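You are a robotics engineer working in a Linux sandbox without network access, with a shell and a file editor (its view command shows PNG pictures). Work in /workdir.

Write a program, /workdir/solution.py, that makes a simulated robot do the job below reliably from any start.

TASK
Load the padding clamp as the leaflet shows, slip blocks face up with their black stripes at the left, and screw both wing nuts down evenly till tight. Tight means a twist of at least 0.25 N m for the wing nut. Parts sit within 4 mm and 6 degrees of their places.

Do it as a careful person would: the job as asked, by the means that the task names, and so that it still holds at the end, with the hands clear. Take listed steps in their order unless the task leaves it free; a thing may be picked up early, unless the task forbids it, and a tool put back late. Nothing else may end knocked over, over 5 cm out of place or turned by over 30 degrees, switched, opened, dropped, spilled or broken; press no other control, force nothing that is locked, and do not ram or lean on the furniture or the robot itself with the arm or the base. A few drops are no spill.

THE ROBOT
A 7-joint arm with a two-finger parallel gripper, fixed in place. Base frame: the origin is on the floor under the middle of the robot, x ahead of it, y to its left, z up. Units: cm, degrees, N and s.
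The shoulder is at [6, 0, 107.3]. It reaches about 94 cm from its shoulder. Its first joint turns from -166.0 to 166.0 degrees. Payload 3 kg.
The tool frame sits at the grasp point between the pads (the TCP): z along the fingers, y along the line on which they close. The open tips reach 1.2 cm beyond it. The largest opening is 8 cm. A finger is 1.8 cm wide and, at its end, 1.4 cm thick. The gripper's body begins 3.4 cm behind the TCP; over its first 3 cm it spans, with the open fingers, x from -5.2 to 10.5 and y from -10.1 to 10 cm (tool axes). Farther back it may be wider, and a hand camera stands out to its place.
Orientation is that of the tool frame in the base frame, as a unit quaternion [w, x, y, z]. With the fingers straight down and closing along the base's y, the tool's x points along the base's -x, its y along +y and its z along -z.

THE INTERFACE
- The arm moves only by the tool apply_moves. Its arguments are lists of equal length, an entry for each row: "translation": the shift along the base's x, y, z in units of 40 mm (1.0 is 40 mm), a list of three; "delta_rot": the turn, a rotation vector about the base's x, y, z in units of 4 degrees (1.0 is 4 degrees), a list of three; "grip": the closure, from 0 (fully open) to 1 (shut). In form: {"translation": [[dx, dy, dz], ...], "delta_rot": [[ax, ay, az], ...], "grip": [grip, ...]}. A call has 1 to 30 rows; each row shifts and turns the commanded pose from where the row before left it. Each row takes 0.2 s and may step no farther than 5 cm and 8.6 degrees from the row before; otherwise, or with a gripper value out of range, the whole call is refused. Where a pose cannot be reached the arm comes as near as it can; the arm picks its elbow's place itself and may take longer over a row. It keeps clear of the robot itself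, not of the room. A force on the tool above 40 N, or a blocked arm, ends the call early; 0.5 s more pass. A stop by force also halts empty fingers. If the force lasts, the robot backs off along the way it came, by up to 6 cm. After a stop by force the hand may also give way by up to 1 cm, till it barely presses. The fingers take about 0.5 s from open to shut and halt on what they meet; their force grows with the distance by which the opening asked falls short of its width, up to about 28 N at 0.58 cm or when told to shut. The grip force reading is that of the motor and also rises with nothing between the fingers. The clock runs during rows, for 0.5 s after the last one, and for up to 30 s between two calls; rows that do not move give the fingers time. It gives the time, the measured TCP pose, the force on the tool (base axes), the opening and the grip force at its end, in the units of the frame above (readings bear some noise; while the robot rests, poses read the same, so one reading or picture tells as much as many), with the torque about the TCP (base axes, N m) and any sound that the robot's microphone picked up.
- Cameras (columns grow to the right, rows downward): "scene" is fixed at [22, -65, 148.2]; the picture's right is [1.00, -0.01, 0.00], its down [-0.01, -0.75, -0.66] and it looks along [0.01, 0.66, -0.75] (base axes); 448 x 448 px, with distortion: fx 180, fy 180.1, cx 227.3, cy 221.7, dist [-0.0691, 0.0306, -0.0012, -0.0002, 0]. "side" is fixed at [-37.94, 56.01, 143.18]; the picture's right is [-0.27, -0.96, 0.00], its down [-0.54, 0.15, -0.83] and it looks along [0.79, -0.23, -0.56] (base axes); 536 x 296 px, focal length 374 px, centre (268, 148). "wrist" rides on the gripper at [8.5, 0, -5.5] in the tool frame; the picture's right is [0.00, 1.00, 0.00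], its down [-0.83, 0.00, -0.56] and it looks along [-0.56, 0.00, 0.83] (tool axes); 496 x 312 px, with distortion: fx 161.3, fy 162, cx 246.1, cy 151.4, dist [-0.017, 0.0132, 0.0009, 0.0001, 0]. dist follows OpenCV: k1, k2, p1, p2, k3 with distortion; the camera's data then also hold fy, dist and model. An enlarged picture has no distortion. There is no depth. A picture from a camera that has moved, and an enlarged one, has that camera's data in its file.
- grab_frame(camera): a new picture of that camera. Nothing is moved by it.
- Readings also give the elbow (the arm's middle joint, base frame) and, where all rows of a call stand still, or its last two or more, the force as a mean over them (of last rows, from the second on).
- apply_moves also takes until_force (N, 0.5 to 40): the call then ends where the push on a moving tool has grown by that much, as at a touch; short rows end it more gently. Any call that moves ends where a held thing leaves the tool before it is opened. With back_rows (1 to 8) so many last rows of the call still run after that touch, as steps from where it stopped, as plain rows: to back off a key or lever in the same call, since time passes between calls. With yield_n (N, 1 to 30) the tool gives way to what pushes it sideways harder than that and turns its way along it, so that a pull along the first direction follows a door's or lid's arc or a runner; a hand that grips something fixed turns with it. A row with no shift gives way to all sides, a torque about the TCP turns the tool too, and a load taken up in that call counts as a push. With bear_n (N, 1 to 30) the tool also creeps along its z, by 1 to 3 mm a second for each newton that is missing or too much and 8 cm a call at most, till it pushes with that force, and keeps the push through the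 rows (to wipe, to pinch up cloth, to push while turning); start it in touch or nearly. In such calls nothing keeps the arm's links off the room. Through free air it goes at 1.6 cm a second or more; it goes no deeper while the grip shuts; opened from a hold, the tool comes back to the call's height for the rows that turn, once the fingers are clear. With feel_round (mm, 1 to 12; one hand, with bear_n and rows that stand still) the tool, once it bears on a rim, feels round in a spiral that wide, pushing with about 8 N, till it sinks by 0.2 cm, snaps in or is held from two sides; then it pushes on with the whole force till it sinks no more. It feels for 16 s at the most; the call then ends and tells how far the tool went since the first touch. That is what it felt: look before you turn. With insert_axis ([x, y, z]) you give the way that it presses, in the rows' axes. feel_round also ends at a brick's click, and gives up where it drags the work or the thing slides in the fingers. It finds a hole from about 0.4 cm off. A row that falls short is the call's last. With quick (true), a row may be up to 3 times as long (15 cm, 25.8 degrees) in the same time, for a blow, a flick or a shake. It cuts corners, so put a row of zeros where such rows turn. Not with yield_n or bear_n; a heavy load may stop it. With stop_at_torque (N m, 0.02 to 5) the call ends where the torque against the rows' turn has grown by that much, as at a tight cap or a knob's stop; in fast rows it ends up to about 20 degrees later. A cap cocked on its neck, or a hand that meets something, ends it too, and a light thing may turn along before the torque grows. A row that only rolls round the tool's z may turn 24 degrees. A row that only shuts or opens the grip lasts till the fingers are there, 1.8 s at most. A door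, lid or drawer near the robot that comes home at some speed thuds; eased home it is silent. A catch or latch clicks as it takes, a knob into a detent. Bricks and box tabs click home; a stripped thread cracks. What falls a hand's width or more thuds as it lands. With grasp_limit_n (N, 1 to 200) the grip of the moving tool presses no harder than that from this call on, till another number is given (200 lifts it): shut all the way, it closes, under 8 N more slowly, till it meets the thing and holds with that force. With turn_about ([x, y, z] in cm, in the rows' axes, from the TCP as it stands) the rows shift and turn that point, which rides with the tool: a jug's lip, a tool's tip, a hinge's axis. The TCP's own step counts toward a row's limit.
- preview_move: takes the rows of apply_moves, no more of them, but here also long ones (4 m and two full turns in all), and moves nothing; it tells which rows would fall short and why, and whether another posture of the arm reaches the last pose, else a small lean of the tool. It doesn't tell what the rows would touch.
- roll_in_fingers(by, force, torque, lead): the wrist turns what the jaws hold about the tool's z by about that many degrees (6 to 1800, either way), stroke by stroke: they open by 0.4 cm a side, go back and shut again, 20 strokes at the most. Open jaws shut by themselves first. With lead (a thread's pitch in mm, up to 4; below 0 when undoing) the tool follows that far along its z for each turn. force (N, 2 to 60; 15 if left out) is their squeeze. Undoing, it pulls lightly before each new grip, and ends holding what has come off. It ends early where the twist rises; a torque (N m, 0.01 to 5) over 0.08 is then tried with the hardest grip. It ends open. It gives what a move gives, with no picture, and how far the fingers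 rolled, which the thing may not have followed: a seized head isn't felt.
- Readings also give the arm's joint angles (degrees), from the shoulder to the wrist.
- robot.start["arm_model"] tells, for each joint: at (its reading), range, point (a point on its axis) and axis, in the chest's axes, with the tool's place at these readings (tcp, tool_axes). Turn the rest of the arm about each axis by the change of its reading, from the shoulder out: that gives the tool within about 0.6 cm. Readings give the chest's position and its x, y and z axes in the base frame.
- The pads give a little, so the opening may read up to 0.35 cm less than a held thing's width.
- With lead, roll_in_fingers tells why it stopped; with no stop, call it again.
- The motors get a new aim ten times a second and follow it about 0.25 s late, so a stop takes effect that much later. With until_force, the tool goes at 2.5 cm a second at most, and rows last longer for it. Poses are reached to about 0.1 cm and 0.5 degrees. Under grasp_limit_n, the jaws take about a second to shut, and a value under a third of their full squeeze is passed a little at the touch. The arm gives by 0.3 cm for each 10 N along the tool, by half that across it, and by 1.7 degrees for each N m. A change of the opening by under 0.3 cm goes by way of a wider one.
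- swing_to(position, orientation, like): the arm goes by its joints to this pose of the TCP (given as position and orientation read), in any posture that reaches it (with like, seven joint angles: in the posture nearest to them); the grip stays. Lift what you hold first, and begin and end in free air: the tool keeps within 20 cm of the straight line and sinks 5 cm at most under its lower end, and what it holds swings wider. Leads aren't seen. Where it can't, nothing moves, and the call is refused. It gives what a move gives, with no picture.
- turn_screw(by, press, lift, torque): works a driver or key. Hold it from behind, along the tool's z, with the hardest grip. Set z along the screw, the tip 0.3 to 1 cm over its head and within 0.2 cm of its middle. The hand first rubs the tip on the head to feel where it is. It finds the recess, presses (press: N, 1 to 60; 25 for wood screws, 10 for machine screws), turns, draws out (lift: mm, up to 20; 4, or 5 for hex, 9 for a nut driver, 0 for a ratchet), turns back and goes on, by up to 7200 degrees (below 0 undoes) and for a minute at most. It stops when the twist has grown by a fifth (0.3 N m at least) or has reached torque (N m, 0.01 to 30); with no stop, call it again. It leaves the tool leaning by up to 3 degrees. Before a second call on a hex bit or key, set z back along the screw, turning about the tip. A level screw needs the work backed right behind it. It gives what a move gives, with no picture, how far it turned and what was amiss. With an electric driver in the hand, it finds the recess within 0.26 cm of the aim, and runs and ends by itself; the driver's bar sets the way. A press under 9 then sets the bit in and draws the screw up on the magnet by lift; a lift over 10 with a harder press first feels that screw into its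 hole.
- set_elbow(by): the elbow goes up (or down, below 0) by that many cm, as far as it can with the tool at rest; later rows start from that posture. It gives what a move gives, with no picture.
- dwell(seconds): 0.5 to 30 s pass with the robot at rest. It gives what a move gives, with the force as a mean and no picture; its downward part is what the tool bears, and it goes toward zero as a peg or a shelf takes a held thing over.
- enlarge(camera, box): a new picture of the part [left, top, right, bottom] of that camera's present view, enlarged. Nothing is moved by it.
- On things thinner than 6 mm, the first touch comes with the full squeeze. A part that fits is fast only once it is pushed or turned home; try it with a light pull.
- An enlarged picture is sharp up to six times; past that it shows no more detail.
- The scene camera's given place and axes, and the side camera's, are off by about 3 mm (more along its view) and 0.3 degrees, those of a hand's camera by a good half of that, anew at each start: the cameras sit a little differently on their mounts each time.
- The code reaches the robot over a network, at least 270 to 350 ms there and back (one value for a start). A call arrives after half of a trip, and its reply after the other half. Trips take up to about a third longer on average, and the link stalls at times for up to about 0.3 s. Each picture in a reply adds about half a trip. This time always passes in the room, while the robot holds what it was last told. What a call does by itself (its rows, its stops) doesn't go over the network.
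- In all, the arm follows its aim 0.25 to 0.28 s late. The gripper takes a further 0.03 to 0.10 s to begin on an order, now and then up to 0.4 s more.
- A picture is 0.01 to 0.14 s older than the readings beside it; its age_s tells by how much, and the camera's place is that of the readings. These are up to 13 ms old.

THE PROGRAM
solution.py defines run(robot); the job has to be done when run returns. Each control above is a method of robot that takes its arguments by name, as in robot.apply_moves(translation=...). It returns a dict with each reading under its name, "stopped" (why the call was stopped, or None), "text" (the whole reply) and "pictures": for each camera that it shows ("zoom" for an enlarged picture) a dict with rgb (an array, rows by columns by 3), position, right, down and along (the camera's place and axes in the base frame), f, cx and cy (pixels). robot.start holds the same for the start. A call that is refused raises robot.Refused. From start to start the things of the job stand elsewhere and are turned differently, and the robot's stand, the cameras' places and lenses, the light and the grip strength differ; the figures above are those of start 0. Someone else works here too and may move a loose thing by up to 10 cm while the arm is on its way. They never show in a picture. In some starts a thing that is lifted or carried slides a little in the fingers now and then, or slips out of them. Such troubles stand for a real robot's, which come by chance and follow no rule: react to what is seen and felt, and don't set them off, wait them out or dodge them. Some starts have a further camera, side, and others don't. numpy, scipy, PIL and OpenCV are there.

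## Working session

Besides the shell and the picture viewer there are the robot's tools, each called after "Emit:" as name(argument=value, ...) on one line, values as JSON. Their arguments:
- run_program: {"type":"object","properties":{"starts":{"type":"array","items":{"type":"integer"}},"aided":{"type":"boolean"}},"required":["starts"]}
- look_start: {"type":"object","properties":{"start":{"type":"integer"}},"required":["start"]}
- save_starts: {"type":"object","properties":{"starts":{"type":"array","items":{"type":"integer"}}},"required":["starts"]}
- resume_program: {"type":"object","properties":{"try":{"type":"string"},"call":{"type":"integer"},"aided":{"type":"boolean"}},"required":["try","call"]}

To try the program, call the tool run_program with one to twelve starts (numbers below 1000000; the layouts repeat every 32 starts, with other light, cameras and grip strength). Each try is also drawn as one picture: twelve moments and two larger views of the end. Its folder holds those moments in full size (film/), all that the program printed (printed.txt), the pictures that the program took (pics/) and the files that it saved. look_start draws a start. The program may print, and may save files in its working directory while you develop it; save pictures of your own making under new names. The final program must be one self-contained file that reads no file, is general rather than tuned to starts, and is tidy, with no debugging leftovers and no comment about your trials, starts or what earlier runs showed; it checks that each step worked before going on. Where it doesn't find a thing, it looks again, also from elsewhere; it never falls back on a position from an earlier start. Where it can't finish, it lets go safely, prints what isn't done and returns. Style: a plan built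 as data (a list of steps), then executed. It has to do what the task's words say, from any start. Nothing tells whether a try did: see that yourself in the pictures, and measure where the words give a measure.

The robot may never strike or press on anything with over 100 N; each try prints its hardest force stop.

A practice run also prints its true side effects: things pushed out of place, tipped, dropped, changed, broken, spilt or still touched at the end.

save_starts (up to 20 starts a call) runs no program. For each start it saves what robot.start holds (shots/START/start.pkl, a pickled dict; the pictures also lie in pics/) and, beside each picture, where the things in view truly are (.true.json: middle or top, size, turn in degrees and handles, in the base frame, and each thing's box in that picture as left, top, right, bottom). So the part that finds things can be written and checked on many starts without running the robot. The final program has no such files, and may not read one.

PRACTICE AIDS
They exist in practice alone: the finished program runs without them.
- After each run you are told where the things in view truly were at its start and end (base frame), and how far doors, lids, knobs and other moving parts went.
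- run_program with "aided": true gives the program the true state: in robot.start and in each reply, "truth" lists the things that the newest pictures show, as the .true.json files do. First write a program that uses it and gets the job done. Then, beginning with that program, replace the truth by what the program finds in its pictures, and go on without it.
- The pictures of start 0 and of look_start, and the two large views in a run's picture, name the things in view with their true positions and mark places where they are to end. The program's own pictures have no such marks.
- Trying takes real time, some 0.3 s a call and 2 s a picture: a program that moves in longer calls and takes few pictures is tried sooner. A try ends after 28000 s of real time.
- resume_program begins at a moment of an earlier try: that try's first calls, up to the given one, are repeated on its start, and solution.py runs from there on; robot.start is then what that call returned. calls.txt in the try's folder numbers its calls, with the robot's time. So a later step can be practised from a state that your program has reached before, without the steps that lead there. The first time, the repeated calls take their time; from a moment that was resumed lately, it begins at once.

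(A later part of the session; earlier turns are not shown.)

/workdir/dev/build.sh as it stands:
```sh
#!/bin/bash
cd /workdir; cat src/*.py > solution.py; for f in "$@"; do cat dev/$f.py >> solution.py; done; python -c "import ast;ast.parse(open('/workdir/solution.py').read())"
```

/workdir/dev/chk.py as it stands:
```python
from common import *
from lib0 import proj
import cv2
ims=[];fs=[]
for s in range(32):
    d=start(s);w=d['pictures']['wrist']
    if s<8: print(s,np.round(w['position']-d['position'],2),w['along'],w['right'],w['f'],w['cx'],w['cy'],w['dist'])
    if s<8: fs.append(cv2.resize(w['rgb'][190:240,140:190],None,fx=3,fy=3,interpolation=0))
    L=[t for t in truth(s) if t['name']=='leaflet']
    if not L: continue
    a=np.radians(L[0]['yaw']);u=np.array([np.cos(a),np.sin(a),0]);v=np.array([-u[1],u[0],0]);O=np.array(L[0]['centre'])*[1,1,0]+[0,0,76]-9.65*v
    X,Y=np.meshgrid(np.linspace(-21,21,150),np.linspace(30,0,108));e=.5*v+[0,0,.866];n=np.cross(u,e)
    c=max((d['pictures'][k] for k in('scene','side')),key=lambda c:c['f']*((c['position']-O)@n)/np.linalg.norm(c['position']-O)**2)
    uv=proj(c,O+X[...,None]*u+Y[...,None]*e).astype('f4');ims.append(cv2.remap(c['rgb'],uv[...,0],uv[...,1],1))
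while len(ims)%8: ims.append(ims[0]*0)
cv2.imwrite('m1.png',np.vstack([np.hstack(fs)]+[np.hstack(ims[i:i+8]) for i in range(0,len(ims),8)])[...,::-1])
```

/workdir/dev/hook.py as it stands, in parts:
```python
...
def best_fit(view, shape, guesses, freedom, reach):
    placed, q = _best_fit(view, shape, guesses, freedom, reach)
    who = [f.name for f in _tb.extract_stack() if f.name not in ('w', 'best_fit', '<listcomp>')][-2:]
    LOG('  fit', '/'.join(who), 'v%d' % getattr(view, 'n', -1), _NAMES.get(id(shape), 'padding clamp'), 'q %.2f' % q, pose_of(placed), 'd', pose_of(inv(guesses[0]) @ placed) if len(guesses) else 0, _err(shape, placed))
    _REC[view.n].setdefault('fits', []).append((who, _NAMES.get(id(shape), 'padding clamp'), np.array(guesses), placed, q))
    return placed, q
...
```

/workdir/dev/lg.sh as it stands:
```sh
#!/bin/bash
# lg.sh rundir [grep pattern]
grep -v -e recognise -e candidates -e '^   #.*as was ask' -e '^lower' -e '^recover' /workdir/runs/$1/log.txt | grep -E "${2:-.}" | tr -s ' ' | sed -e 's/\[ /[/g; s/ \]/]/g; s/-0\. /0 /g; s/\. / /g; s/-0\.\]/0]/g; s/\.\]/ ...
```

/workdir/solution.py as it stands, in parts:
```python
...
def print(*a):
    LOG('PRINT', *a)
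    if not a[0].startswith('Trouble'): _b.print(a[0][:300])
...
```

Emit:
run_program(starts=[23574,24599,25624,26649,27674,28699,29724,30749,31774,32799,40014,40021])

```text
start 23574: the program ran to its end; ended at 59 s after 19 calls; force stops 0; side effects: none; picture: runs/055_start23574/film.png
truly, at the start (base frame, cm): yellow slip block middle [24.9, 71.1, 76.8], turned -137.0 degrees; pink slip block middle [30.6, 51.8, 76.8], turned -48.0 degrees; white slip block middle [65.3, 14.5, 76.8], turned -50.0 degrees; green slip block middle [69.6, 22.3, 76.8], turned -47.0 degrees; plywood pressing board middle [81.2, 24.8, 76.8], turned -41.0 degrees; brown clamp bar middle [42.9, 34.3, 76.7], turned -47.0 degrees; wing nut middle [32.0, 64.2, 77.0], turned 27.0 degrees; wing nut middle [41.0, 80.6, 77.0], turned 75.0 degrees
truly, at the end (base frame, cm): yellow slip block middle [24.9, 71.1, 76.8], turned -137.0 degrees; pink slip block middle [30.6, 51.8, 76.8], turned -48.0 degrees; white slip block middle [65.3, 14.5, 76.8], turned -50.0 degrees; green slip block middle [69.6, 22.3, 76.8], turned -47.0 degrees; plywood pressing board middle [81.2, 24.8, 76.8], turned -41.0 degrees; brown clamp bar middle [42.9, 34.3, 76.7], turned -47.0 degrees; wing nut middle [32.0, 64.2, 77.0], turned 27.0 degrees; wing nut middle [41.0, 80.6, 77.0], turned 75.0 degrees
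CRASH

start 24599: the program ran to its end; ended at 58 s after 19 calls; force stops 0; side effects: none; picture: runs/055_start24599/film.png
truly, at the start (base frame, cm): yellow slip block middle [23.0, 59.8, 76.8], turned -42.0 degrees; pink slip block middle [12.8, 58.1, 76.8], turned 130.0 degrees; white slip block middle [49.1, 22.6, 76.8], turned 149.0 degrees; green slip block middle [58.7, 27.9, 76.8], turned -51.0 degrees; plywood pressing board middle [72.2, 30.8, 76.8], turned 126.0 degrees; brown clamp bar middle [28.2, 44.7, 76.7], turned 133.0 degrees; wing nut middle [23.2, 74.1, 77.0], turned 67.0 degrees; wing nut middle [13.7, 77.4, 77.0], turned -36.0 degrees; padding clamp middle [40.4, 44.7, 81.9], turned -45.0 degrees; leaflet middle [49.2, 59.0, 89.3], turned -44.0 degrees
truly, at the end (base frame, cm): yellow slip block middle [23.0, 59.8, 76.8], turned -42.0 degrees; pink slip block middle [12.8, 58.1, 76.8], turned 130.0 degrees; white slip block middle [49.1, 22.6, 76.8], turned 149.0 degrees; green slip block middle [58.7, 27.9, 76.8], turned -51.0 degrees; plywood pressing board middle [72.2, 30.8, 76.8], turned 126.0 degrees; brown clamp bar middle [28.2, 44.7, 76.7], turned 133.0 degrees; wing nut middle [23.2, 74.1, 77.0], turned 67.0 degrees; wing nut middle [13.7, 77.4, 77.0], turned -36.0 degrees
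CRASH

start 25624: the program ran to its end; ended at 60 s after 20 calls; force stops 0; side effects: none; picture: runs/055_start25624/film.png
truly, at the start (base frame, cm): yellow slip block middle [33.4, 57.4, 76.8], turned -52.0 degrees; pink slip block middle [26.4, 49.8, 76.8], turned -40.0 degrees; white slip block middle [58.6, 17.6, 76.8], turned 110.0 degrees; green slip block middle [66.4, 26.0, 76.8], turned -50.0 degrees; plywood pressing board middle [81.4, 27.8, 76.8], turned 131.0 degrees; brown clamp bar middle [43.2, 32.3, 76.7], turned -45.0 degrees; wing nut middle [46.2, 72.3, 77.0], turned 67.0 degrees; wing nut middle [32.2, 71.3, 77.0], turned -48.0 degrees; padding clamp middle [51.1, 41.2, 81.9], turned -45.0 degrees; leaflet middle [63.0, 53.1, 89.3], turned -45.0 degrees
truly, at the end (base frame, cm): yellow slip block middle [33.4, 57.4, 76.8], turned -52.0 degrees; pink slip block middle [26.4, 49.8, 76.8], turned -40.0 degrees; white slip block middle [58.6, 17.6, 76.8], turned 110.0 degrees; green slip block middle [66.4, 26.0, 76.8], turned -50.0 degrees; plywood pressing board middle [81.4, 27.8, 76.8], turned 131.0 degrees; brown clamp bar middle [43.2, 32.3, 76.7], turned -45.0 degrees; wing nut middle [46.2, 72.3, 77.0], turned 67.0 degrees; wing nut middle [32.2, 71.3, 77.0], turned -48.0 degrees
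CRASH

start 26649: the program ran to its end; ended at 58 s after 19 calls; force stops 0; side effects: none; picture: runs/055_start26649/film.png
truly, at the start (base frame, cm): yellow slip block middle [17.5, 68.0, 76.8], turned -43.0 degrees; pink slip block middle [10.2, 63.3, 76.8], turned -50.0 degrees; white slip block middle [44.7, 26.1, 76.8], turned -44.0 degrees; green slip block middle [54.2, 28.0, 76.8], turned -36.0 degrees; plywood pressing board middle [65.5, 34.0, 76.8], turned -53.0 degrees; brown clamp bar middle [31.0, 41.8, 76.7], turned -45.0 degrees; wing nut middle [21.8, 76.5, 77.0], turned -134.0 degrees; wing nut middle [27.8, 80.2, 77.0], turned -96.0 degrees; padding clamp middle [36.9, 48.2, 81.9], turned -45.0 degrees; leaflet middle [47.3, 60.9, 89.3], turned -46.0 degrees
truly, at the end (base frame, cm): yellow slip block middle [17.5, 68.0, 76.8], turned -43.0 degrees; pink slip block middle [10.2, 63.3, 76.8], turned -50.0 degrees; white slip block middle [44.7, 26.1, 76.8], turned -44.0 degrees; green slip block middle [54.2, 28.0, 76.8], turned -36.0 degrees; plywood pressing board middle [65.5, 34.0, 76.8], turned -53.0 degrees; brown clamp bar middle [31.0, 41.8, 76.7], turned -45.0 degrees; wing nut middle [21.8, 76.5, 77.0], turned -134.0 degrees; wing nut middle [27.8, 80.2, 77.0], turned -96.0 degrees
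CRASH

start 27674: the program ran to its end; ended at 59 s after 19 calls; force stops 0; side effects: none; picture: runs/055_start27674/film.png
truly, at the start (base frame, cm): yellow slip block middle [36.9, 61.9, 76.8], turned -43.0 degrees; pink slip block middle [28.3, 54.9, 76.8], turned -45.0 degrees; white slip block middle [62.5, 21.2, 76.8], turned -35.0 degrees; green slip block middle [69.7, 28.0, 76.8], turned -37.0 degrees; plywood pressing board middle [87.2, 20.7, 76.8], turned -137.0 degrees; brown clamp bar middle [45.0, 38.7, 76.7], turned -48.0 degrees; wing nut middle [42.3, 70.8, 77.0], turned 85.0 degrees; wing nut middle [28.2, 69.3, 77.0], turned -165.0 degrees
truly, at the end (base frame, cm): yellow slip block middle [36.9, 61.9, 76.8], turned -43.0 degrees; pink slip block middle [28.3, 54.9, 76.8], turned -45.0 degrees; white slip block middle [62.5, 21.2, 76.8], turned -35.0 degrees; green slip block middle [69.7, 28.0, 76.8], turned -37.0 degrees; plywood pressing board middle [87.2, 20.7, 76.8], turned -137.0 degrees; brown clamp bar middle [45.0, 38.7, 76.7], turned -48.0 degrees; wing nut middle [42.3, 70.8, 77.0], turned 85.0 degrees; wing nut middle [28.2, 69.3, 77.0], turned -165.0 degrees
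CRASH

start 28699: the program ran to its end; ended at 59 s after 20 calls; force stops 0; side effects: none; picture: runs/055_start28699/film.png
truly, at the start (base frame, cm): yellow slip block middle [22.2, 58.4, 76.8], turned -61.0 degrees; pink slip block middle [13.6, 53.5, 76.8], turned 137.0 degrees; white slip block middle [52.1, 18.2, 76.8], turned 167.0 degrees; green slip block middle [55.7, 29.4, 76.8], turned -46.0 degrees; plywood pressing board middle [70.3, 25.0, 76.8], turned 30.0 degrees; brown clamp bar middle [34.5, 35.7, 76.7], turned -38.0 degrees; wing nut middle [33.7, 74.2, 77.0], turned 25.0 degrees; wing nut middle [28.2, 78.9, 77.0], turned 167.0 degrees
truly, at the end (base frame, cm): yellow slip block middle [22.2, 58.4, 76.8], turned -61.0 degrees; pink slip block middle [13.6, 53.5, 76.8], turned 137.0 degrees; white slip block middle [52.1, 18.2, 76.8], turned 167.0 degrees; green slip block middle [55.7, 29.4, 76.8], turned -46.0 degrees; plywood pressing board middle [70.3, 25.0, 76.8], turned 30.0 degrees; brown clamp bar middle [34.5, 35.7, 76.7], turned -38.0 degrees; wing nut middle [33.7, 74.2, 77.0], turned 25.0 degrees; wing nut middle [28.2, 78.9, 77.0], turned 167.0 degrees
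CRASH

start 29724: the program ran to its end; ended at 59 s after 19 calls; force stops 0; side effects: none; picture: runs/055_start29724/film.png
truly, at the start (base frame, cm): yellow slip block middle [31.7, 62.1, 76.8], turned -43.0 degrees; pink slip block middle [21.5, 56.8, 76.8], turned -43.0 degrees; white slip block middle [52.5, 23.5, 76.8], turned 142.0 degrees; green slip block middle [65.0, 27.7, 76.8], turned -48.0 degrees; plywood pressing board middle [79.0, 22.7, 76.8], turned -124.0 degrees; brown clamp bar middle [36.2, 37.8, 76.7], turned -59.0 degrees; wing nut middle [41.6, 76.7, 77.0], turned 160.0 degrees; wing nut middle [27.7, 75.5, 77.0], turned -33.0 degrees; padding clamp middle [47.5, 44.7, 81.9], turned -45.0 degrees; leaflet middle [59.4, 56.6, 89.3], turned -45.0 degrees
truly, at the end (base frame, cm): yellow slip block middle [31.7, 62.1, 76.8], turned -43.0 degrees; pink slip block middle [21.5, 56.8, 76.8], turned -43.0 degrees; white slip block middle [52.5, 23.5, 76.8], turned 142.0 degrees; green slip block middle [65.0, 27.7, 76.8], turned -48.0 degrees; plywood pressing board middle [79.0, 22.7, 76.8], turned -124.0 degrees; brown clamp bar middle [36.2, 37.8, 76.7], turned -59.0 degrees; wing nut middle [41.6, 76.7, 77.0], turned 160.0 degrees; wing nut middle [27.7, 75.5, 77.0], turned -33.0 degrees
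CRASH

start 30749: the program ran to its end; ended at 61 s after 20 calls; force stops 0; side effects: none; picture: runs/055_start30749/film.png
truly, at the start (base frame, cm): yellow slip block middle [29.8, 55.3, 76.8], turned -54.0 degrees; pink slip block middle [21.6, 49.2, 76.8], turned -34.0 degrees; white slip block middle [56.7, 13.6, 76.8], turned -41.0 degrees; green slip block middle [63.0, 20.5, 76.8], turned -50.0 degrees; plywood pressing board middle [78.2, 14.8, 76.8], turned -166.0 degrees; brown clamp bar middle [42.2, 28.8, 76.7], turned -38.0 degrees; wing nut middle [32.0, 63.6, 77.0], turned 128.0 degrees; wing nut middle [40.9, 74.0, 77.0], turned -143.0 degrees; padding clamp middle [47.5, 37.6, 81.9], turned -45.0 degrees
truly, at the end (base frame, cm): yellow slip block middle [29.8, 55.3, 76.8], turned -54.0 degrees; pink slip block middle [21.6, 49.2, 76.8], turned -34.0 degrees; white slip block middle [56.7, 13.6, 76.8], turned -41.0 degrees; green slip block middle [63.0, 20.5, 76.8], turned -50.0 degrees; plywood pressing board middle [78.2, 14.8, 76.8], turned -166.0 degrees; brown clamp bar middle [42.2, 28.8, 76.7], turned -38.0 degrees; wing nut middle [32.0, 63.6, 77.0], turned 128.0 degrees; wing nut middle [40.9, 74.0, 77.0], turned -143.0 degrees
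CRASH

start 31774: the program ran to its end; ended at 58 s after 20 calls; force stops 0; side effects: none; picture: runs/055_start31774/film.png
truly, at the start (base frame, cm): yellow slip block middle [28.1, 56.0, 76.8], turned -38.0 degrees; pink slip block middle [24.4, 44.5, 76.8], turned -39.0 degrees; white slip block middle [61.7, 11.2, 76.8], turned -39.0 degrees; green slip block middle [65.7, 20.9, 76.8], turned -40.0 degrees; plywood pressing board middle [77.4, 25.7, 76.8], turned 95.0 degrees; brown clamp bar middle [42.2, 25.4, 76.7], turned -33.0 degrees; wing nut middle [41.8, 67.4, 77.0], turned 132.0 degrees; wing nut middle [34.7, 67.2, 77.0], turned 69.0 degrees; padding clamp middle [47.5, 37.6, 81.9], turned -45.0 degrees; leaflet middle [59.4, 49.5, 89.3], turned -45.0 degrees; red wrapped booklet pack middle [70.3, 63.8, 98.1], turned 135.0 degrees
truly, at the end (base frame, cm): yellow slip block middle [28.1, 56.0, 76.8], turned -38.0 degrees; pink slip block middle [24.4, 44.5, 76.8], turned -39.0 degrees; white slip block middle [61.7, 11.2, 76.8], turned -39.0 degrees; green slip block middle [65.7, 20.9, 76.8], turned -40.0 degrees; plywood pressing board middle [77.4, 25.7, 76.8], turned 95.0 degrees; brown clamp bar middle [42.2, 25.4, 76.7], turned -33.0 degrees; wing nut middle [41.8, 67.4, 77.0], turned 132.0 degrees; wing nut middle [34.7, 67.2, 77.0], turned 69.0 degrees
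CRASH

start 32799: the program ran to its end; ended at 61 s after 19 calls; force stops 0; side effects: none; picture: runs/055_start32799/film.png
truly, at the start (base frame, cm): yellow slip block middle [27.1, 62.4, 76.8], turned -44.0 degrees; pink slip block middle [22.4, 53.5, 76.8], turned 126.0 degrees; white slip block middle [62.3, 14.8, 76.8], turned 121.0 degrees; green slip block middle [70.0, 24.2, 76.8], turned 128.0 degrees; plywood pressing board middle [78.8, 27.9, 76.8], turned -44.0 degrees; brown clamp bar middle [39.3, 38.2, 76.7], turned -60.0 degrees; wing nut middle [29.3, 71.2, 77.0], turned 48.0 degrees; wing nut middle [24.5, 75.4, 77.0], turned 144.0 degrees; padding clamp middle [47.5, 44.7, 81.9], turned -45.0 degrees
truly, at the end (base frame, cm): yellow slip block middle [27.1, 62.4, 76.8], turned -44.0 degrees; pink slip block middle [22.4, 53.5, 76.8], turned 126.0 degrees; white slip block middle [62.3, 14.8, 76.8], turned 121.0 degrees; green slip block middle [70.0, 24.2, 76.8], turned 128.0 degrees; plywood pressing board middle [78.8, 27.9, 76.8], turned -44.0 degrees; brown clamp bar middle [39.3, 38.2, 76.7], turned -60.0 degrees; wing nut middle [29.3, 71.2, 77.0], turned 48.0 degrees; wing nut middle [24.5, 75.4, 77.0], turned 144.0 degrees
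CRASH

start 40014: the program ran to its end; ended at 59 s after 20 calls; force stops 0; side effects: none; picture: runs/055_start40014/film.png
truly, at the start (base frame, cm): yellow slip block middle [31.6, 45.8, 76.8], turned -63.0 degrees; pink slip block middle [18.9, 44.7, 76.8], turned -40.0 degrees; white slip block middle [59.5, 3.8, 76.8], turned -48.0 degrees; green slip block middle [66.1, 8.5, 76.8], turned -41.0 degrees; plywood pressing board middle [77.8, 16.4, 76.8], turned 68.0 degrees; brown clamp bar middle [43.2, 19.8, 76.7], turned -28.0 degrees; wing nut middle [35.0, 60.1, 77.0], turned 94.0 degrees; wing nut middle [27.7, 62.3, 77.0], turned 156.0 degrees
truly, at the end (base frame, cm): yellow slip block middle [31.6, 45.8, 76.8], turned -63.0 degrees; pink slip block middle [18.9, 44.7, 76.8], turned -40.0 degrees; white slip block middle [59.5, 3.8, 76.8], turned -48.0 degrees; green slip block middle [66.1, 8.5, 76.8], turned -41.0 degrees; plywood pressing board middle [77.8, 16.4, 76.8], turned 68.0 degrees; brown clamp bar middle [43.2, 19.8, 76.7], turned -28.0 degrees; wing nut middle [35.0, 60.1, 77.0], turned 94.0 degrees; wing nut middle [27.7, 62.3, 77.0], turned 156.0 degrees
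CRASH

start 40021: the program ran to its end; ended at 59 s after 20 calls; force stops 0; side effects: none; picture: runs/055_start40021/film.png
truly, at the start (base frame, cm): yellow slip block middle [15.1, 63.9, 76.8], turned 140.0 degrees; pink slip block middle [13.0, 49.7, 76.8], turned -47.0 degrees; white slip block middle [48.5, 13.1, 76.8], turned -48.0 degrees; green slip block middle [57.5, 21.4, 76.8], turned -57.0 degrees; plywood pressing board middle [62.0, 8.1, 76.8], turned -128.0 degrees; brown clamp bar middle [33.4, 31.5, 76.7], turned -40.0 degrees; wing nut middle [28.8, 53.1, 77.0], turned -46.0 degrees; wing nut middle [27.2, 60.5, 77.0], turned 31.0 degrees; leaflet middle [52.4, 49.5, 89.3], turned -45.0 degrees; padding clamp middle [40.4, 37.6, 81.9], turned -45.0 degrees; red wrapped booklet pack middle [63.3, 63.8, 98.1], turned 135.0 degrees; red wrapped booklet pack middle [63.3, 63.9, 94.7], turned 135.0 degrees; red wrapped booklet pack middle [63.0, 63.9, 91.3], turned 133.0 degrees; red wrapped booklet pack middle [62.9, 64.1, 87.9], turned 135.0 degrees; red wrapped booklet pack middle [62.9, 64.0, 84.5], turned 132.0 degrees; red wrapped booklet pack middle [63.2, 64.0, 81.1], turned 132.0 degrees
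truly, at the end (base frame, cm): yellow slip block middle [15.1, 63.9, 76.8], turned 140.0 degrees; pink slip block middle [13.0, 49.7, 76.8], turned -47.0 degrees; white slip block middle [48.5, 13.1, 76.8], turned -48.0 degrees; green slip block middle [57.5, 21.4, 76.8], turned -57.0 degrees; plywood pressing board middle [62.0, 8.1, 76.8], turned -128.0 degrees; brown clamp bar middle [33.4, 31.5, 76.7], turned -40.0 degrees; wing nut middle [28.8, 53.1, 77.0], turned -46.0 degrees; wing nut middle [27.2, 60.5, 77.0], turned 31.0 degrees
CRASH
```

```bash
cd /workdir && grep -h -B12 -m1 -E "^[A-Za-z]*Error" runs/055_start23574/log.txt | cut -c1-200; grep -h -m1 -E "^[A-Za-z]*Error" runs/055_*/log.txt | sort | uniq -c
```

```text
  File "solution.py", line 1066, in recognise
    if self.confirm(part, guess):
       ~~~~~~~~~~~~^^^^^^^^^^^^^
  File "solution.py", line 1050, in confirm
    part.place, part.fallen = fit_nut(view, guess)
                              ~~~~~~~^^^^^^^^^^^^^
  File "solution.py", line 446, in fit_nut
    placed, agrees = best_fit(crisp, shape, promising(view, shape, guess), ON_TABLE, 0.9)
                     ~~~~~~~~^^^^^^^^^^^^^^^^^^^^^^^^^^^^^^^^^^^^^^^^^^^^^^^^^^^^^^^^^^^^
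  File "solution.py", line 1396, in best_fit
    _REC[view.n].setdefault('fits', []).append((who, _NAMES.get(id(shape), 'padding clamp'), np.array(guesses), placed, q))
         ^^^^^^
AttributeError: 'View' object has no attribute 'n'
     12 AttributeError: 'View' object has no attribute 'n'
```

```bash
cd /workdir/dev && sed -i "s/_REC\[view.n\]/_REC[getattr(view, 'n', -1)]/; s/'v%d' % getattr(view, 'n', -1)/'v%d' % getattr(view, 'n', len(_REC) - 1)/" hook.py && ./build.sh spy hook
```

```text
(no output)
```

Emit:
run_program(starts=[50006])

```text
start 50006: the program ran to its end; ended at 1023 s after 439 calls; force stops 0; side effects: none; picture: runs/056_start50006/film.png
truly, at the start (base frame, cm): yellow slip block middle [24.9, 71.1, 76.8], turned -137.0 degrees; pink slip block middle [30.6, 51.8, 76.8], turned -48.0 degrees; white slip block middle [65.3, 14.5, 76.8], turned -50.0 degrees; green slip block middle [69.6, 22.3, 76.8], turned -47.0 degrees; plywood pressing board middle [81.2, 24.8, 76.8], turned -41.0 degrees; brown clamp bar middle [42.9, 34.3, 76.7], turned -47.0 degrees; wing nut middle [32.0, 64.2, 77.0], turned 27.0 degrees; wing nut middle [41.0, 80.6, 77.0], turned 75.0 degrees; padding clamp middle [51.1, 41.2, 81.9], turned -45.0 degrees; leaflet middle [63.0, 53.1, 89.3], turned -45.0 degrees
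truly, at the end (base frame, cm): yellow slip block middle [51.0, 41.3, 78.3], turned -45.0 degrees; pink slip block middle [51.1, 41.1, 79.9], turned -45.0 degrees; white slip block middle [51.1, 41.2, 81.5], turned -45.0 degrees; green slip block middle [51.0, 41.2, 83.1], turned -45.0 degrees; plywood pressing board middle [51.0, 41.3, 84.7], turned -46.0 degrees; brown clamp bar middle [51.0, 41.3, 86.2], turned -45.0 degrees; wing nut middle [57.9, 34.2, 88.0], turned 79.0 degrees; wing nut middle [44.1, 48.1, 88.0], turned -73.0 degrees; padding clamp middle [51.0, 41.2, 81.9], turned -45.0 degrees; leaflet middle [63.0, 53.1, 89.3], turned -45.0 degrees; red wrapped booklet pack middle [73.9, 67.3, 98.1], turned 135.0 degrees; red wrapped booklet pack middle [73.9, 67.5, 94.7], turned 135.0 degrees
The clamp is loaded and both wing nuts are tight.
```

```bash
cd /workdir && dev/build.sh && awk 'length>120{print FILENAME": "FNR}' solution.py; python dev/chk.py 2>&1 | tail -5; grep -n -i -E "truth|pickle|open\(|LOG|debug|start [0-9]" solution.py; diff <(cat dev/solution_v2_clean.py) solution.py | grep -c '^[<>]'; md5sum solution.py; python -c "print([60000+1025*i+23 for i in range(12)], [(60000+1025*i+23)%32 for i in range(12)])"; dev/lg.sh 056_start50006 'pull_up' | tail -5
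```

```text
3 [-8.6  -0.03  5.49] [ 5.631e-01 -5.000e-04 -8.265e-01] [ 2.e-04  1.e+00 -5.e-04] 161.3 246.1 151.4 [-0.017   0.0132  0.0009  0.0001  0.    ]
4 [-8.46  0.06  5.48] [ 5.623e-01 -3.000e-04 -8.269e-01] [ 2.e-04  1.e+00 -3.e-04] 161.3 246.1 151.4 [-0.017   0.0132  0.0009  0.0001  0.    ]
5 [-8.39  0.03  5.5 ] [ 5.622e-01 -4.000e-04 -8.270e-01] [1.8e-03 1.0e+00 7.0e-04] 161.3 246.1 151.4 [-0.017   0.0132  0.0009  0.0001  0.    ]
6 [-8.45  0.02  5.49] [ 5.612e-01 -7.000e-04 -8.277e-01] [ 6.e-04  1.e+00 -5.e-04] 161.3 246.1 151.4 [-0.017   0.0132  0.0009  0.0001  0.    ]
7 [-8.41 -0.05  5.47] [ 0.561   0.     -0.8277] [-7.e-04  1.e+00 -5.e-04] 161.3 246.1 151.4 [-0.017   0.0132  0.0009  0.0001  0.    ]
276:    red, green, blue = np.moveaxis(np.log(np.asarray(rgb, np.float32) + 30), -1, 0)
157
fafe309c69f4820e7c1df150fcff7bca  solution.py
[60023, 61048, 62073, 63098, 64123, 65148, 66173, 67198, 68223, 69248, 70273, 71298] [23, 24, 25, 26, 27, 28, 29, 30, 31, 0, 1, 2]
pull_up #401 t944 [9.76 0.07 12.64 79.5 -0.4 0.12] w 2.15 j3 14.8 (0.9, True)
pull_up #414 t967 [-9.84 -0.03 12.5 166.64 -0.16 -0.04] w 2.0 j3 33.9 (0.26, False)
pull_up #418 t981 [-9.87 0.02 12.49 107.31 -0.31 0.08] w 2.21 j3 23.4 (0.98, True)
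pull_up #427 t999 [9.86 -0.05 12.65 80.84 -0.29 0.15] w 2.1 j3 14.4 (0.65, True)
pull_up #437 t1017 [-9.79 -0.02 12.5 107.62 -0.26 -0.02] w 2.21 j3 23.1 (0.98, True)
```

Emit:
run_program(starts=[60023,61048,62073,63098,64123,65148,66173,67198,68223,69248,70273,71298])

```text
start 60023: the program ran to its end; ended at 948 s after 405 calls; force stops 0; side effects: none; picture: runs/057_start60023/film.png
truly, at the start (base frame, cm): yellow slip block middle [23.0, 59.8, 76.8], turned -42.0 degrees; pink slip block middle [12.8, 58.1, 76.8], turned 130.0 degrees; white slip block middle [49.1, 22.6, 76.8], turned 149.0 degrees; green slip block middle [58.7, 27.9, 76.8], turned -51.0 degrees; plywood pressing board middle [72.2, 30.8, 76.8], turned 126.0 degrees; brown clamp bar middle [28.2, 44.7, 76.7], turned 133.0 degrees; wing nut middle [23.2, 74.1, 77.0], turned 67.0 degrees; wing nut middle [13.7, 77.4, 77.0], turned -36.0 degrees; padding clamp middle [40.4, 44.7, 81.9], turned -45.0 degrees
truly, at the end (base frame, cm): yellow slip block middle [40.6, 44.7, 78.3], turned -45.0 degrees; pink slip block middle [40.4, 44.7, 79.9], turned -45.0 degrees; white slip block middle [40.5, 44.6, 81.5], turned -45.0 degrees; green slip block middle [40.5, 44.7, 83.1], turned -45.0 degrees; plywood pressing board middle [40.5, 44.6, 84.7], turned 135.0 degrees; brown clamp bar middle [40.4, 44.7, 86.2], turned 135.0 degrees; wing nut middle [33.6, 51.6, 88.0], turned 175.0 degrees; wing nut middle [47.4, 37.7, 88.0], turned -91.0 degrees; padding clamp middle [40.5, 44.7, 81.9], turned -45.0 degrees; leaflet middle [49.2, 59.0, 89.3], turned -44.0 degrees; red wrapped booklet pack middle [63.3, 70.8, 98.1], turned 135.0 degrees; red wrapped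 booklet pack middle [63.3, 71.0, 94.7], turned 135.0 degrees
The clamp is loaded and both wing nuts are tight.

start 61048: the program ran to its end; ended at 1081 s after 461 calls; force stops 0; side effects: none; picture: runs/057_start61048/film.png
truly, at the start (base frame, cm): yellow slip block middle [33.4, 57.4, 76.8], turned -52.0 degrees; pink slip block middle [26.4, 49.8, 76.8], turned -40.0 degrees; white slip block middle [58.6, 17.6, 76.8], turned 110.0 degrees; green slip block middle [66.4, 26.0, 76.8], turned -50.0 degrees; plywood pressing board middle [81.4, 27.8, 76.8], turned 131.0 degrees; brown clamp bar middle [43.2, 32.3, 76.7], turned -45.0 degrees; wing nut middle [46.2, 72.3, 77.0], turned 67.0 degrees; wing nut middle [32.2, 71.3, 77.0], turned -48.0 degrees; padding clamp middle [51.1, 41.2, 81.9], turned -45.0 degrees
truly, at the end (base frame, cm): yellow slip block middle [51.1, 41.3, 78.3], turned -45.0 degrees; pink slip block middle [51.0, 41.3, 79.9], turned -45.0 degrees; white slip block middle [51.0, 41.3, 81.5], turned -45.0 degrees; green slip block middle [51.0, 41.1, 83.1], turned -45.0 degrees; plywood pressing board middle [51.1, 41.2, 84.7], turned 135.0 degrees; brown clamp bar middle [51.0, 41.3, 86.2], turned -45.0 degrees; wing nut middle [44.1, 48.1, 88.0], turned 80.0 degrees; wing nut middle [58.0, 34.2, 88.0], turned -119.0 degrees; padding clamp middle [51.0, 41.1, 81.9], turned -45.0 degrees; leaflet middle [63.0, 53.1, 89.3], turned -45.0 degrees; red wrapped booklet pack middle [73.9, 67.3, 98.1], turned 135.0 degrees; red wrapped booklet pack middle [73.9, 67.5, 94.7], turned 135.0 degrees
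The clamp is loaded and both wing nuts are tight.

start 62073: the program ran to its end; ended at 1091 s after 465 calls; force stops 0; side effects: none; picture: runs/057_start62073/film.png
truly, at the start (base frame, cm): yellow slip block middle [17.5, 68.0, 76.8], turned -43.0 degrees; pink slip block middle [10.2, 63.3, 76.8], turned -50.0 degrees; white slip block middle [44.7, 26.1, 76.8], turned -44.0 degrees; green slip block middle [54.2, 28.0, 76.8], turned -36.0 degrees; plywood pressing board middle [65.5, 34.0, 76.8], turned -53.0 degrees; brown clamp bar middle [31.0, 41.8, 76.7], turned -45.0 degrees; wing nut middle [21.8, 76.5, 77.0], turned -134.0 degrees; wing nut middle [27.8, 80.2, 77.0], turned -96.0 degrees
truly, at the end (base frame, cm): yellow slip block middle [36.9, 48.3, 78.3], turned -45.0 degrees; pink slip block middle [36.9, 48.4, 79.9], turned -45.0 degrees; white slip block middle [37.0, 48.2, 81.5], turned -45.0 degrees; green slip block middle [36.9, 48.3, 83.1], turned -45.0 degrees; plywood pressing board middle [37.1, 48.2, 84.7], turned -45.0 degrees; brown clamp bar middle [36.8, 48.2, 86.2], turned -45.0 degrees; wing nut middle [43.9, 41.3, 88.0], turned 123.0 degrees; wing nut middle [30.0, 55.2, 88.0], turned -69.0 degrees; leaflet middle [47.3, 60.9, 89.3], turned -46.0 degrees; padding clamp middle [36.9, 48.2, 81.9], turned -45.0 degrees; red wrapped booklet pack middle [59.7, 74.4, 98.1], turned 135.0 degrees; red wrapped booklet pack middle [59.8, 74.5, 94.7], turned 135.0 degrees
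The clamp is loaded and both wing nuts are tight.

start 63098: the program ran to its end; ended at 1063 s after 460 calls; force stops 0; side effects: none; picture: runs/057_start63098/film.png
truly, at the start (base frame, cm): yellow slip block middle [36.9, 61.9, 76.8], turned -43.0 degrees; pink slip block middle [28.3, 54.9, 76.8], turned -45.0 degrees; white slip block middle [62.5, 21.2, 76.8], turned -35.0 degrees; green slip block middle [69.7, 28.0, 76.8], turned -37.0 degrees; plywood pressing board middle [87.2, 20.7, 76.8], turned -137.0 degrees; brown clamp bar middle [45.0, 38.7, 76.7], turned -48.0 degrees; wing nut middle [42.3, 70.8, 77.0], turned 85.0 degrees; wing nut middle [28.2, 69.3, 77.0], turned -165.0 degrees
truly, at the end (base frame, cm): yellow slip block middle [54.6, 44.8, 78.3], turned -45.0 degrees; pink slip block middle [54.6, 44.6, 79.9], turned -45.0 degrees; white slip block middle [54.6, 44.6, 81.5], turned -45.0 degrees; green slip block middle [54.7, 44.7, 83.1], turned -45.0 degrees; plywood pressing board middle [54.7, 44.6, 84.7], turned 135.0 degrees; brown clamp bar middle [54.6, 44.7, 86.2], turned 136.0 degrees; wing nut middle [47.7, 51.6, 87.9], turned 155.0 degrees; wing nut middle [61.5, 37.7, 88.0], turned -129.0 degrees; padding clamp middle [54.6, 44.7, 81.9], turned -45.0 degrees; leaflet middle [66.5, 56.6, 89.3], turned -45.0 degrees; red wrapped booklet pack middle [77.4, 70.8, 98.1], turned 135.0 degrees; red wrapped booklet pack middle [77.4, 71.0, 94.7], turned 135.0 degrees
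The clamp is loaded and both wing nuts are tight.

start 64123: the program ran to its end; ended at 1109 s after 461 calls; force stops 0; side effects: none; picture: runs/057_start64123/film.png
truly, at the start (base frame, cm): yellow slip block middle [22.2, 58.4, 76.8], turned -61.0 degrees; pink slip block middle [13.6, 53.5, 76.8], turned 137.0 degrees; white slip block middle [52.1, 18.2, 76.8], turned 167.0 degrees; green slip block middle [55.7, 29.4, 76.8], turned -46.0 degrees; plywood pressing board middle [70.3, 25.0, 76.8], turned 30.0 degrees; brown clamp bar middle [34.5, 35.7, 76.7], turned -38.0 degrees; wing nut middle [33.7, 74.2, 77.0], turned 25.0 degrees; wing nut middle [28.2, 78.9, 77.0], turned 167.0 degrees
truly, at the end (base frame, cm): yellow slip block middle [40.6, 44.7, 78.3], turned -45.0 degrees; pink slip block middle [40.6, 44.7, 79.9], turned -45.0 degrees; white slip block middle [40.5, 44.8, 81.5], turned -45.0 degrees; green slip block middle [40.5, 44.8, 83.1], turned -45.0 degrees; plywood pressing board middle [40.6, 44.8, 84.7], turned -45.0 degrees; brown clamp bar middle [40.5, 44.8, 86.2], turned 135.0 degrees; wing nut middle [33.5, 51.6, 88.0], turned 113.0 degrees; wing nut middle [47.4, 37.8, 88.0], turned -92.0 degrees; padding clamp middle [40.5, 44.7, 81.9], turned -45.0 degrees; leaflet middle [52.4, 56.6, 89.3], turned -45.0 degrees; red wrapped booklet pack middle [63.3, 70.8, 98.1], turned 135.0 degrees; red wrapped booklet pack middle [63.3, 71.0, 94.7], turned 135.0 degrees
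The clamp is loaded and both wing nuts are tight.

start 65148: the program ran to its end; ended at 1043 s after 427 calls; force stops 0; side effects: none; picture: runs/057_start65148/film.png
truly, at the start (base frame, cm): yellow slip block middle [31.7, 62.1, 76.8], turned -43.0 degrees; pink slip block middle [21.5, 56.8, 76.8], turned -43.0 degrees; white slip block middle [52.5, 23.5, 76.8], turned 142.0 degrees; green slip block middle [65.0, 27.7, 76.8], turned -48.0 degrees; plywood pressing board middle [79.0, 22.7, 76.8], turned -124.0 degrees; brown clamp bar middle [36.2, 37.8, 76.7], turned -59.0 degrees; wing nut middle [41.6, 76.7, 77.0], turned 160.0 degrees; wing nut middle [27.7, 75.5, 77.0], turned -33.0 degrees; padding clamp middle [47.5, 44.7, 81.9], turned -45.0 degrees
truly, at the end (base frame, cm): yellow slip block middle [47.4, 44.6, 78.3], turned -45.0 degrees; pink slip block middle [47.3, 44.7, 79.9], turned -45.0 degrees; white slip block middle [47.3, 44.7, 81.5], turned -45.0 degrees; green slip block middle [47.5, 44.8, 83.1], turned -45.0 degrees; plywood pressing board middle [47.3, 44.7, 84.7], turned -45.0 degrees; brown clamp bar middle [47.5, 44.8, 86.2], turned -45.0 degrees; wing nut middle [40.5, 51.6, 88.0], turned -63.0 degrees; wing nut middle [54.4, 37.7, 88.0], turned 84.0 degrees; padding clamp middle [47.5, 44.7, 81.9], turned -45.0 degrees; leaflet middle [59.4, 56.6, 89.3], turned -45.0 degrees; red wrapped booklet pack middle [70.3, 70.8, 98.1], turned 135.0 degrees; red wrapped booklet pack middle [70.4, 71.0, 94.7], turned 135.0 degrees
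The clamp is loaded and both wing nuts are tight.

start 66173: the program ran to its end; ended at 1096 s after 461 calls; force stops 0; side effects: none; picture: runs/057_start66173/film.png
truly, at the start (base frame, cm): yellow slip block middle [29.8, 55.3, 76.8], turned -54.0 degrees; pink slip block middle [21.6, 49.2, 76.8], turned -34.0 degrees; white slip block middle [56.7, 13.6, 76.8], turned -41.0 degrees; green slip block middle [63.0, 20.5, 76.8], turned -50.0 degrees; plywood pressing board middle [78.2, 14.8, 76.8], turned -166.0 degrees; brown clamp bar middle [42.2, 28.8, 76.7], turned -38.0 degrees; wing nut middle [32.0, 63.6, 77.0], turned 128.0 degrees; wing nut middle [40.9, 74.0, 77.0], turned -143.0 degrees; padding clamp middle [47.5, 37.6, 81.9], turned -45.0 degrees; leaflet middle [56.5, 51.4, 89.3], turned -44.0 degrees
truly, at the end (base frame, cm): yellow slip block middle [47.5, 37.8, 78.3], turned -45.0 degrees; pink slip block middle [47.7, 37.7, 79.9], turned -45.0 degrees; white slip block middle [47.4, 37.5, 81.5], turned -45.0 degrees; green slip block middle [47.5, 37.5, 83.1], turned -45.0 degrees; plywood pressing board middle [47.6, 37.8, 84.7], turned 135.0 degrees; brown clamp bar middle [47.4, 37.6, 86.2], turned -45.0 degrees; wing nut middle [54.4, 30.7, 88.0], turned -104.0 degrees; wing nut middle [40.6, 44.6, 88.0], turned -102.0 degrees; leaflet middle [56.5, 51.4, 89.3], turned -44.0 degrees; padding clamp middle [47.5, 37.6, 81.9], turned -45.0 degrees; red wrapped booklet pack middle [70.3, 63.8, 98.1], turned 135.0 degrees; red wrapped booklet pack middle [70.4, 63.9, 94.7], turned 135.0 degrees
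The clamp is loaded and both wing nuts are tight.

start 67198: the program ran to its end; ended at 1102 s after 447 calls; force stops 0; side effects: none; picture: runs/057_start67198/film.png
truly, at the start (base frame, cm): yellow slip block middle [28.1, 56.0, 76.8], turned -38.0 degrees; pink slip block middle [24.4, 44.5, 76.8], turned -39.0 degrees; white slip block middle [61.7, 11.2, 76.8], turned -39.0 degrees; green slip block middle [65.7, 20.9, 76.8], turned -40.0 degrees; plywood pressing board middle [77.4, 25.7, 76.8], turned 95.0 degrees; brown clamp bar middle [42.2, 25.4, 76.7], turned -33.0 degrees; wing nut middle [41.8, 67.4, 77.0], turned 132.0 degrees; wing nut middle [34.7, 67.2, 77.0], turned 69.0 degrees
truly, at the end (base frame, cm): yellow slip block middle [47.7, 37.6, 78.3], turned -45.0 degrees; pink slip block middle [47.6, 37.6, 79.9], turned -45.0 degrees; white slip block middle [47.6, 37.6, 81.5], turned -45.0 degrees; green slip block middle [47.5, 37.6, 83.1], turned -45.0 degrees; plywood pressing board middle [47.5, 37.6, 84.7], turned 135.0 degrees; brown clamp bar middle [47.5, 37.5, 86.2], turned -45.0 degrees; wing nut middle [40.6, 44.6, 88.0], turned -83.0 degrees; wing nut middle [54.4, 30.7, 88.0], turned 158.0 degrees; padding clamp middle [47.5, 37.6, 81.9], turned -45.0 degrees; leaflet middle [59.4, 49.5, 89.3], turned -45.0 degrees; red wrapped booklet pack middle [70.3, 63.8, 98.1], turned 135.0 degrees; red wrapped booklet pack middle [70.4, 63.9, 94.7], turned 135.0 degrees
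Trouble: the fingers missed the clamp bar
The clamp is loaded and both wing nuts are tight.

start 68223: the program ran to its end; ended at 1185 s after 497 calls; force stops 0; side effects: none; picture: runs/057_start68223/film.png
truly, at the start (base frame, cm): yellow slip block middle [27.1, 62.4, 76.8], turned -44.0 degrees; pink slip block middle [22.4, 53.5, 76.8], turned 126.0 degrees; white slip block middle [62.3, 14.8, 76.8], turned 121.0 degrees; green slip block middle [70.0, 24.2, 76.8], turned 128.0 degrees; plywood pressing board middle [78.8, 27.9, 76.8], turned -44.0 degrees; brown clamp bar middle [39.3, 38.2, 76.7], turned -60.0 degrees; wing nut middle [29.3, 71.2, 77.0], turned 48.0 degrees; wing nut middle [24.5, 75.4, 77.0], turned 144.0 degrees
truly, at the end (base frame, cm): yellow slip block middle [47.5, 44.8, 78.3], turned -45.0 degrees; pink slip block middle [47.6, 44.8, 79.9], turned -45.0 degrees; white slip block middle [47.4, 44.7, 81.5], turned -45.0 degrees; green slip block middle [47.6, 44.7, 83.1], turned -45.0 degrees; plywood pressing board middle [47.4, 44.7, 84.7], turned -45.0 degrees; brown clamp bar middle [47.5, 44.8, 86.2], turned -45.0 degrees; wing nut middle [40.6, 51.6, 88.0], turned 84.0 degrees; wing nut middle [54.4, 37.7, 88.0], turned 83.0 degrees; padding clamp middle [47.5, 44.7, 81.9], turned -45.0 degrees; leaflet middle [59.4, 56.6, 89.3], turned -45.0 degrees; red wrapped booklet pack middle [70.3, 70.8, 98.1], turned 135.0 degrees; red wrapped booklet pack middle [70.4, 71.0, 94.7], turned 135.0 degrees
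Trouble: the fingers met something above the yellow slip block
Trouble: stopped in row 7: the held thing left the tool; the commanded pose is now the measured one
The clamp is loaded and both wing nuts are tight.

start 69248: the program ran to its end; ended at 1244 s after 531 calls; force stops 0; side effects: none; picture: runs/057_start69248/film.png
truly, at the start (base frame, cm): yellow slip block middle [31.4, 52.1, 76.8], turned -50.0 degrees; pink slip block middle [21.8, 50.1, 76.8], turned -47.0 degrees; white slip block middle [63.9, 9.0, 76.8], turned 132.0 degrees; green slip block middle [66.6, 19.8, 76.8], turned -34.0 degrees; plywood pressing board middle [77.2, 23.0, 76.8], turned -52.0 degrees; brown clamp bar middle [37.4, 33.1, 76.7], turned -40.0 degrees; wing nut middle [35.6, 62.6, 77.0], turned 99.0 degrees; wing nut middle [24.3, 70.2, 77.0], turned 168.0 degrees; padding clamp middle [47.5, 37.6, 81.9], turned -45.0 degrees; leaflet middle [59.4, 49.5, 89.3], turned -45.0 degrees
truly, at the end (base frame, cm): yellow slip block middle [47.5, 37.8, 78.3], turned -45.0 degrees; pink slip block middle [47.6, 37.7, 79.9], turned -45.0 degrees; white slip block middle [47.6, 37.6, 81.5], turned -45.0 degrees; green slip block middle [47.6, 37.6, 83.1], turned -45.0 degrees; plywood pressing board middle [47.5, 37.7, 84.7], turned -45.0 degrees; brown clamp bar middle [47.6, 37.6, 86.2], turned -45.0 degrees; wing nut middle [40.6, 44.6, 88.0], turned 166.0 degrees; wing nut middle [54.4, 30.7, 88.0], turned -102.0 degrees; padding clamp middle [47.5, 37.6, 81.9], turned -45.0 degrees; leaflet middle [59.4, 49.5, 89.3], turned -45.0 degrees; red wrapped booklet pack middle [70.3, 63.8, 98.1], turned 135.0 degrees; red wrapped booklet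 pack middle [70.4, 63.9, 94.7], turned 135.0 degrees
Trouble: the fingers missed the white slip block
Trouble: stopped in row 19: the held thing left the tool; the commanded pose is now the measured one
Trouble: stopped in row 10: the held thing left the tool; the commanded pose is now the measured one
The clamp is loaded and both wing nuts are tight.

start 70273: the program ran to its end; ended at 691 s after 270 calls; force stops 0; side effects: none; picture: runs/057_start70273/film.png
truly, at the start (base frame, cm): yellow slip block middle [28.4, 60.6, 76.8], turned -35.0 degrees; pink slip block middle [24.4, 50.7, 76.8], turned -33.0 degrees; white slip block middle [63.2, 14.3, 76.8], turned -65.0 degrees; green slip block middle [65.6, 25.4, 76.8], turned 138.0 degrees; plywood pressing board middle [80.3, 30.5, 76.8], turned -17.0 degrees; brown clamp bar middle [43.4, 30.9, 76.7], turned 145.0 degrees; wing nut middle [32.4, 68.1, 77.0], turned 46.0 degrees; wing nut middle [32.0, 75.9, 77.0], turned 60.0 degrees
truly, at the end (base frame, cm): yellow slip block middle [28.4, 60.6, 76.8], turned -35.0 degrees; pink slip block middle [24.4, 50.7, 76.8], turned -33.0 degrees; white slip block middle [63.2, 14.3, 76.8], turned -65.0 degrees; green slip block middle [65.6, 25.4, 76.8], turned 138.0 degrees; plywood pressing board middle [80.3, 30.5, 76.8], turned -17.0 degrees; brown clamp bar middle [43.4, 30.9, 76.7], turned 145.0 degrees; wing nut middle [32.4, 68.1, 77.0], turned 46.0 degrees; wing nut middle [32.0, 75.9, 77.0], turned 60.0 degrees; padding clamp middle [47.5, 44.7, 81.9], turned -45.0 degrees; leaflet middle [59.4, 56.6, 89.3], turned -45.0 degrees; red wrapped booklet pack middle [70.3, 70.8, 98.1], turned 135.0 degrees; red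 wrapped booklet pack middle [70.4, 71.0, 94.7], turned 135.0 degrees
Trouble: the yellow slip block is not in sight
Trouble: the yellow slip block is not in sight
Trouble: the yellow slip block is not in sight
Trouble: the yellow slip block is not in sight
Trouble: the yellow slip block is not in sight
Trouble: the yellow slip block is not in sight
Trouble: the yellow slip block is not in sight
Trouble: the yellow slip block is not in sight
Not done: find the parts; lay in the yellow slip block; lay in the pink slip block; lay in the white slip block; lay in the green slip block; lay on the pressing board; put the clamp bar over the studs; start the right wing nut; start the left wing nut; screw both wing nuts down evenly till tight; try both wing nuts once more; take the hand away

start 71298: the program ran to its end; ended at 1091 s after 465 calls; force stops 0; side effects: none; picture: runs/057_start71298/film.png
truly, at the start (base frame, cm): yellow slip block middle [33.7, 46.9, 76.8], turned -22.0 degrees; pink slip block middle [21.4, 43.3, 76.8], turned 135.0 degrees; white slip block middle [62.8, 7.5, 76.8], turned 122.0 degrees; green slip block middle [68.0, 17.1, 76.8], turned -59.0 degrees; plywood pressing board middle [77.6, 20.7, 76.8], turned -41.0 degrees; brown clamp bar middle [46.2, 25.0, 76.7], turned -53.0 degrees; wing nut middle [26.1, 61.3, 77.0], turned 24.0 degrees; wing nut middle [25.6, 69.2, 77.0], turned 87.0 degrees; leaflet middle [60.4, 47.7, 89.3], turned -45.0 degrees; padding clamp middle [51.1, 34.1, 81.9], turned -45.0 degrees; white booklet parcel middle [55.6, 82.2, 97.7], turned 131.0 degrees
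truly, at the end (base frame, cm): yellow slip block middle [51.2, 34.1, 78.3], turned -45.0 degrees; pink slip block middle [51.1, 34.1, 79.9], turned -45.0 degrees; white slip block middle [51.1, 34.2, 81.5], turned -45.0 degrees; green slip block middle [51.2, 34.1, 83.1], turned -45.0 degrees; plywood pressing board middle [50.9, 34.1, 84.7], turned -45.0 degrees; brown clamp bar middle [51.1, 34.2, 86.2], turned -45.0 degrees; wing nut middle [58.0, 27.1, 88.0], turned 72.0 degrees; wing nut middle [44.1, 41.0, 88.0], turned -90.0 degrees; leaflet middle [60.4, 47.7, 89.3], turned -45.0 degrees; padding clamp middle [51.1, 34.1, 81.9], turned -45.0 degrees; red wrapped booklet pack middle [73.9, 60.2, 98.1], turned 135.0 degrees; red wrapped booklet pack middle [73.9, 60.4, 94.7], turned 135.0 degrees
Trouble: the fingers met something above the pressing board
The clamp is loaded and both wing nuts are tight.
```

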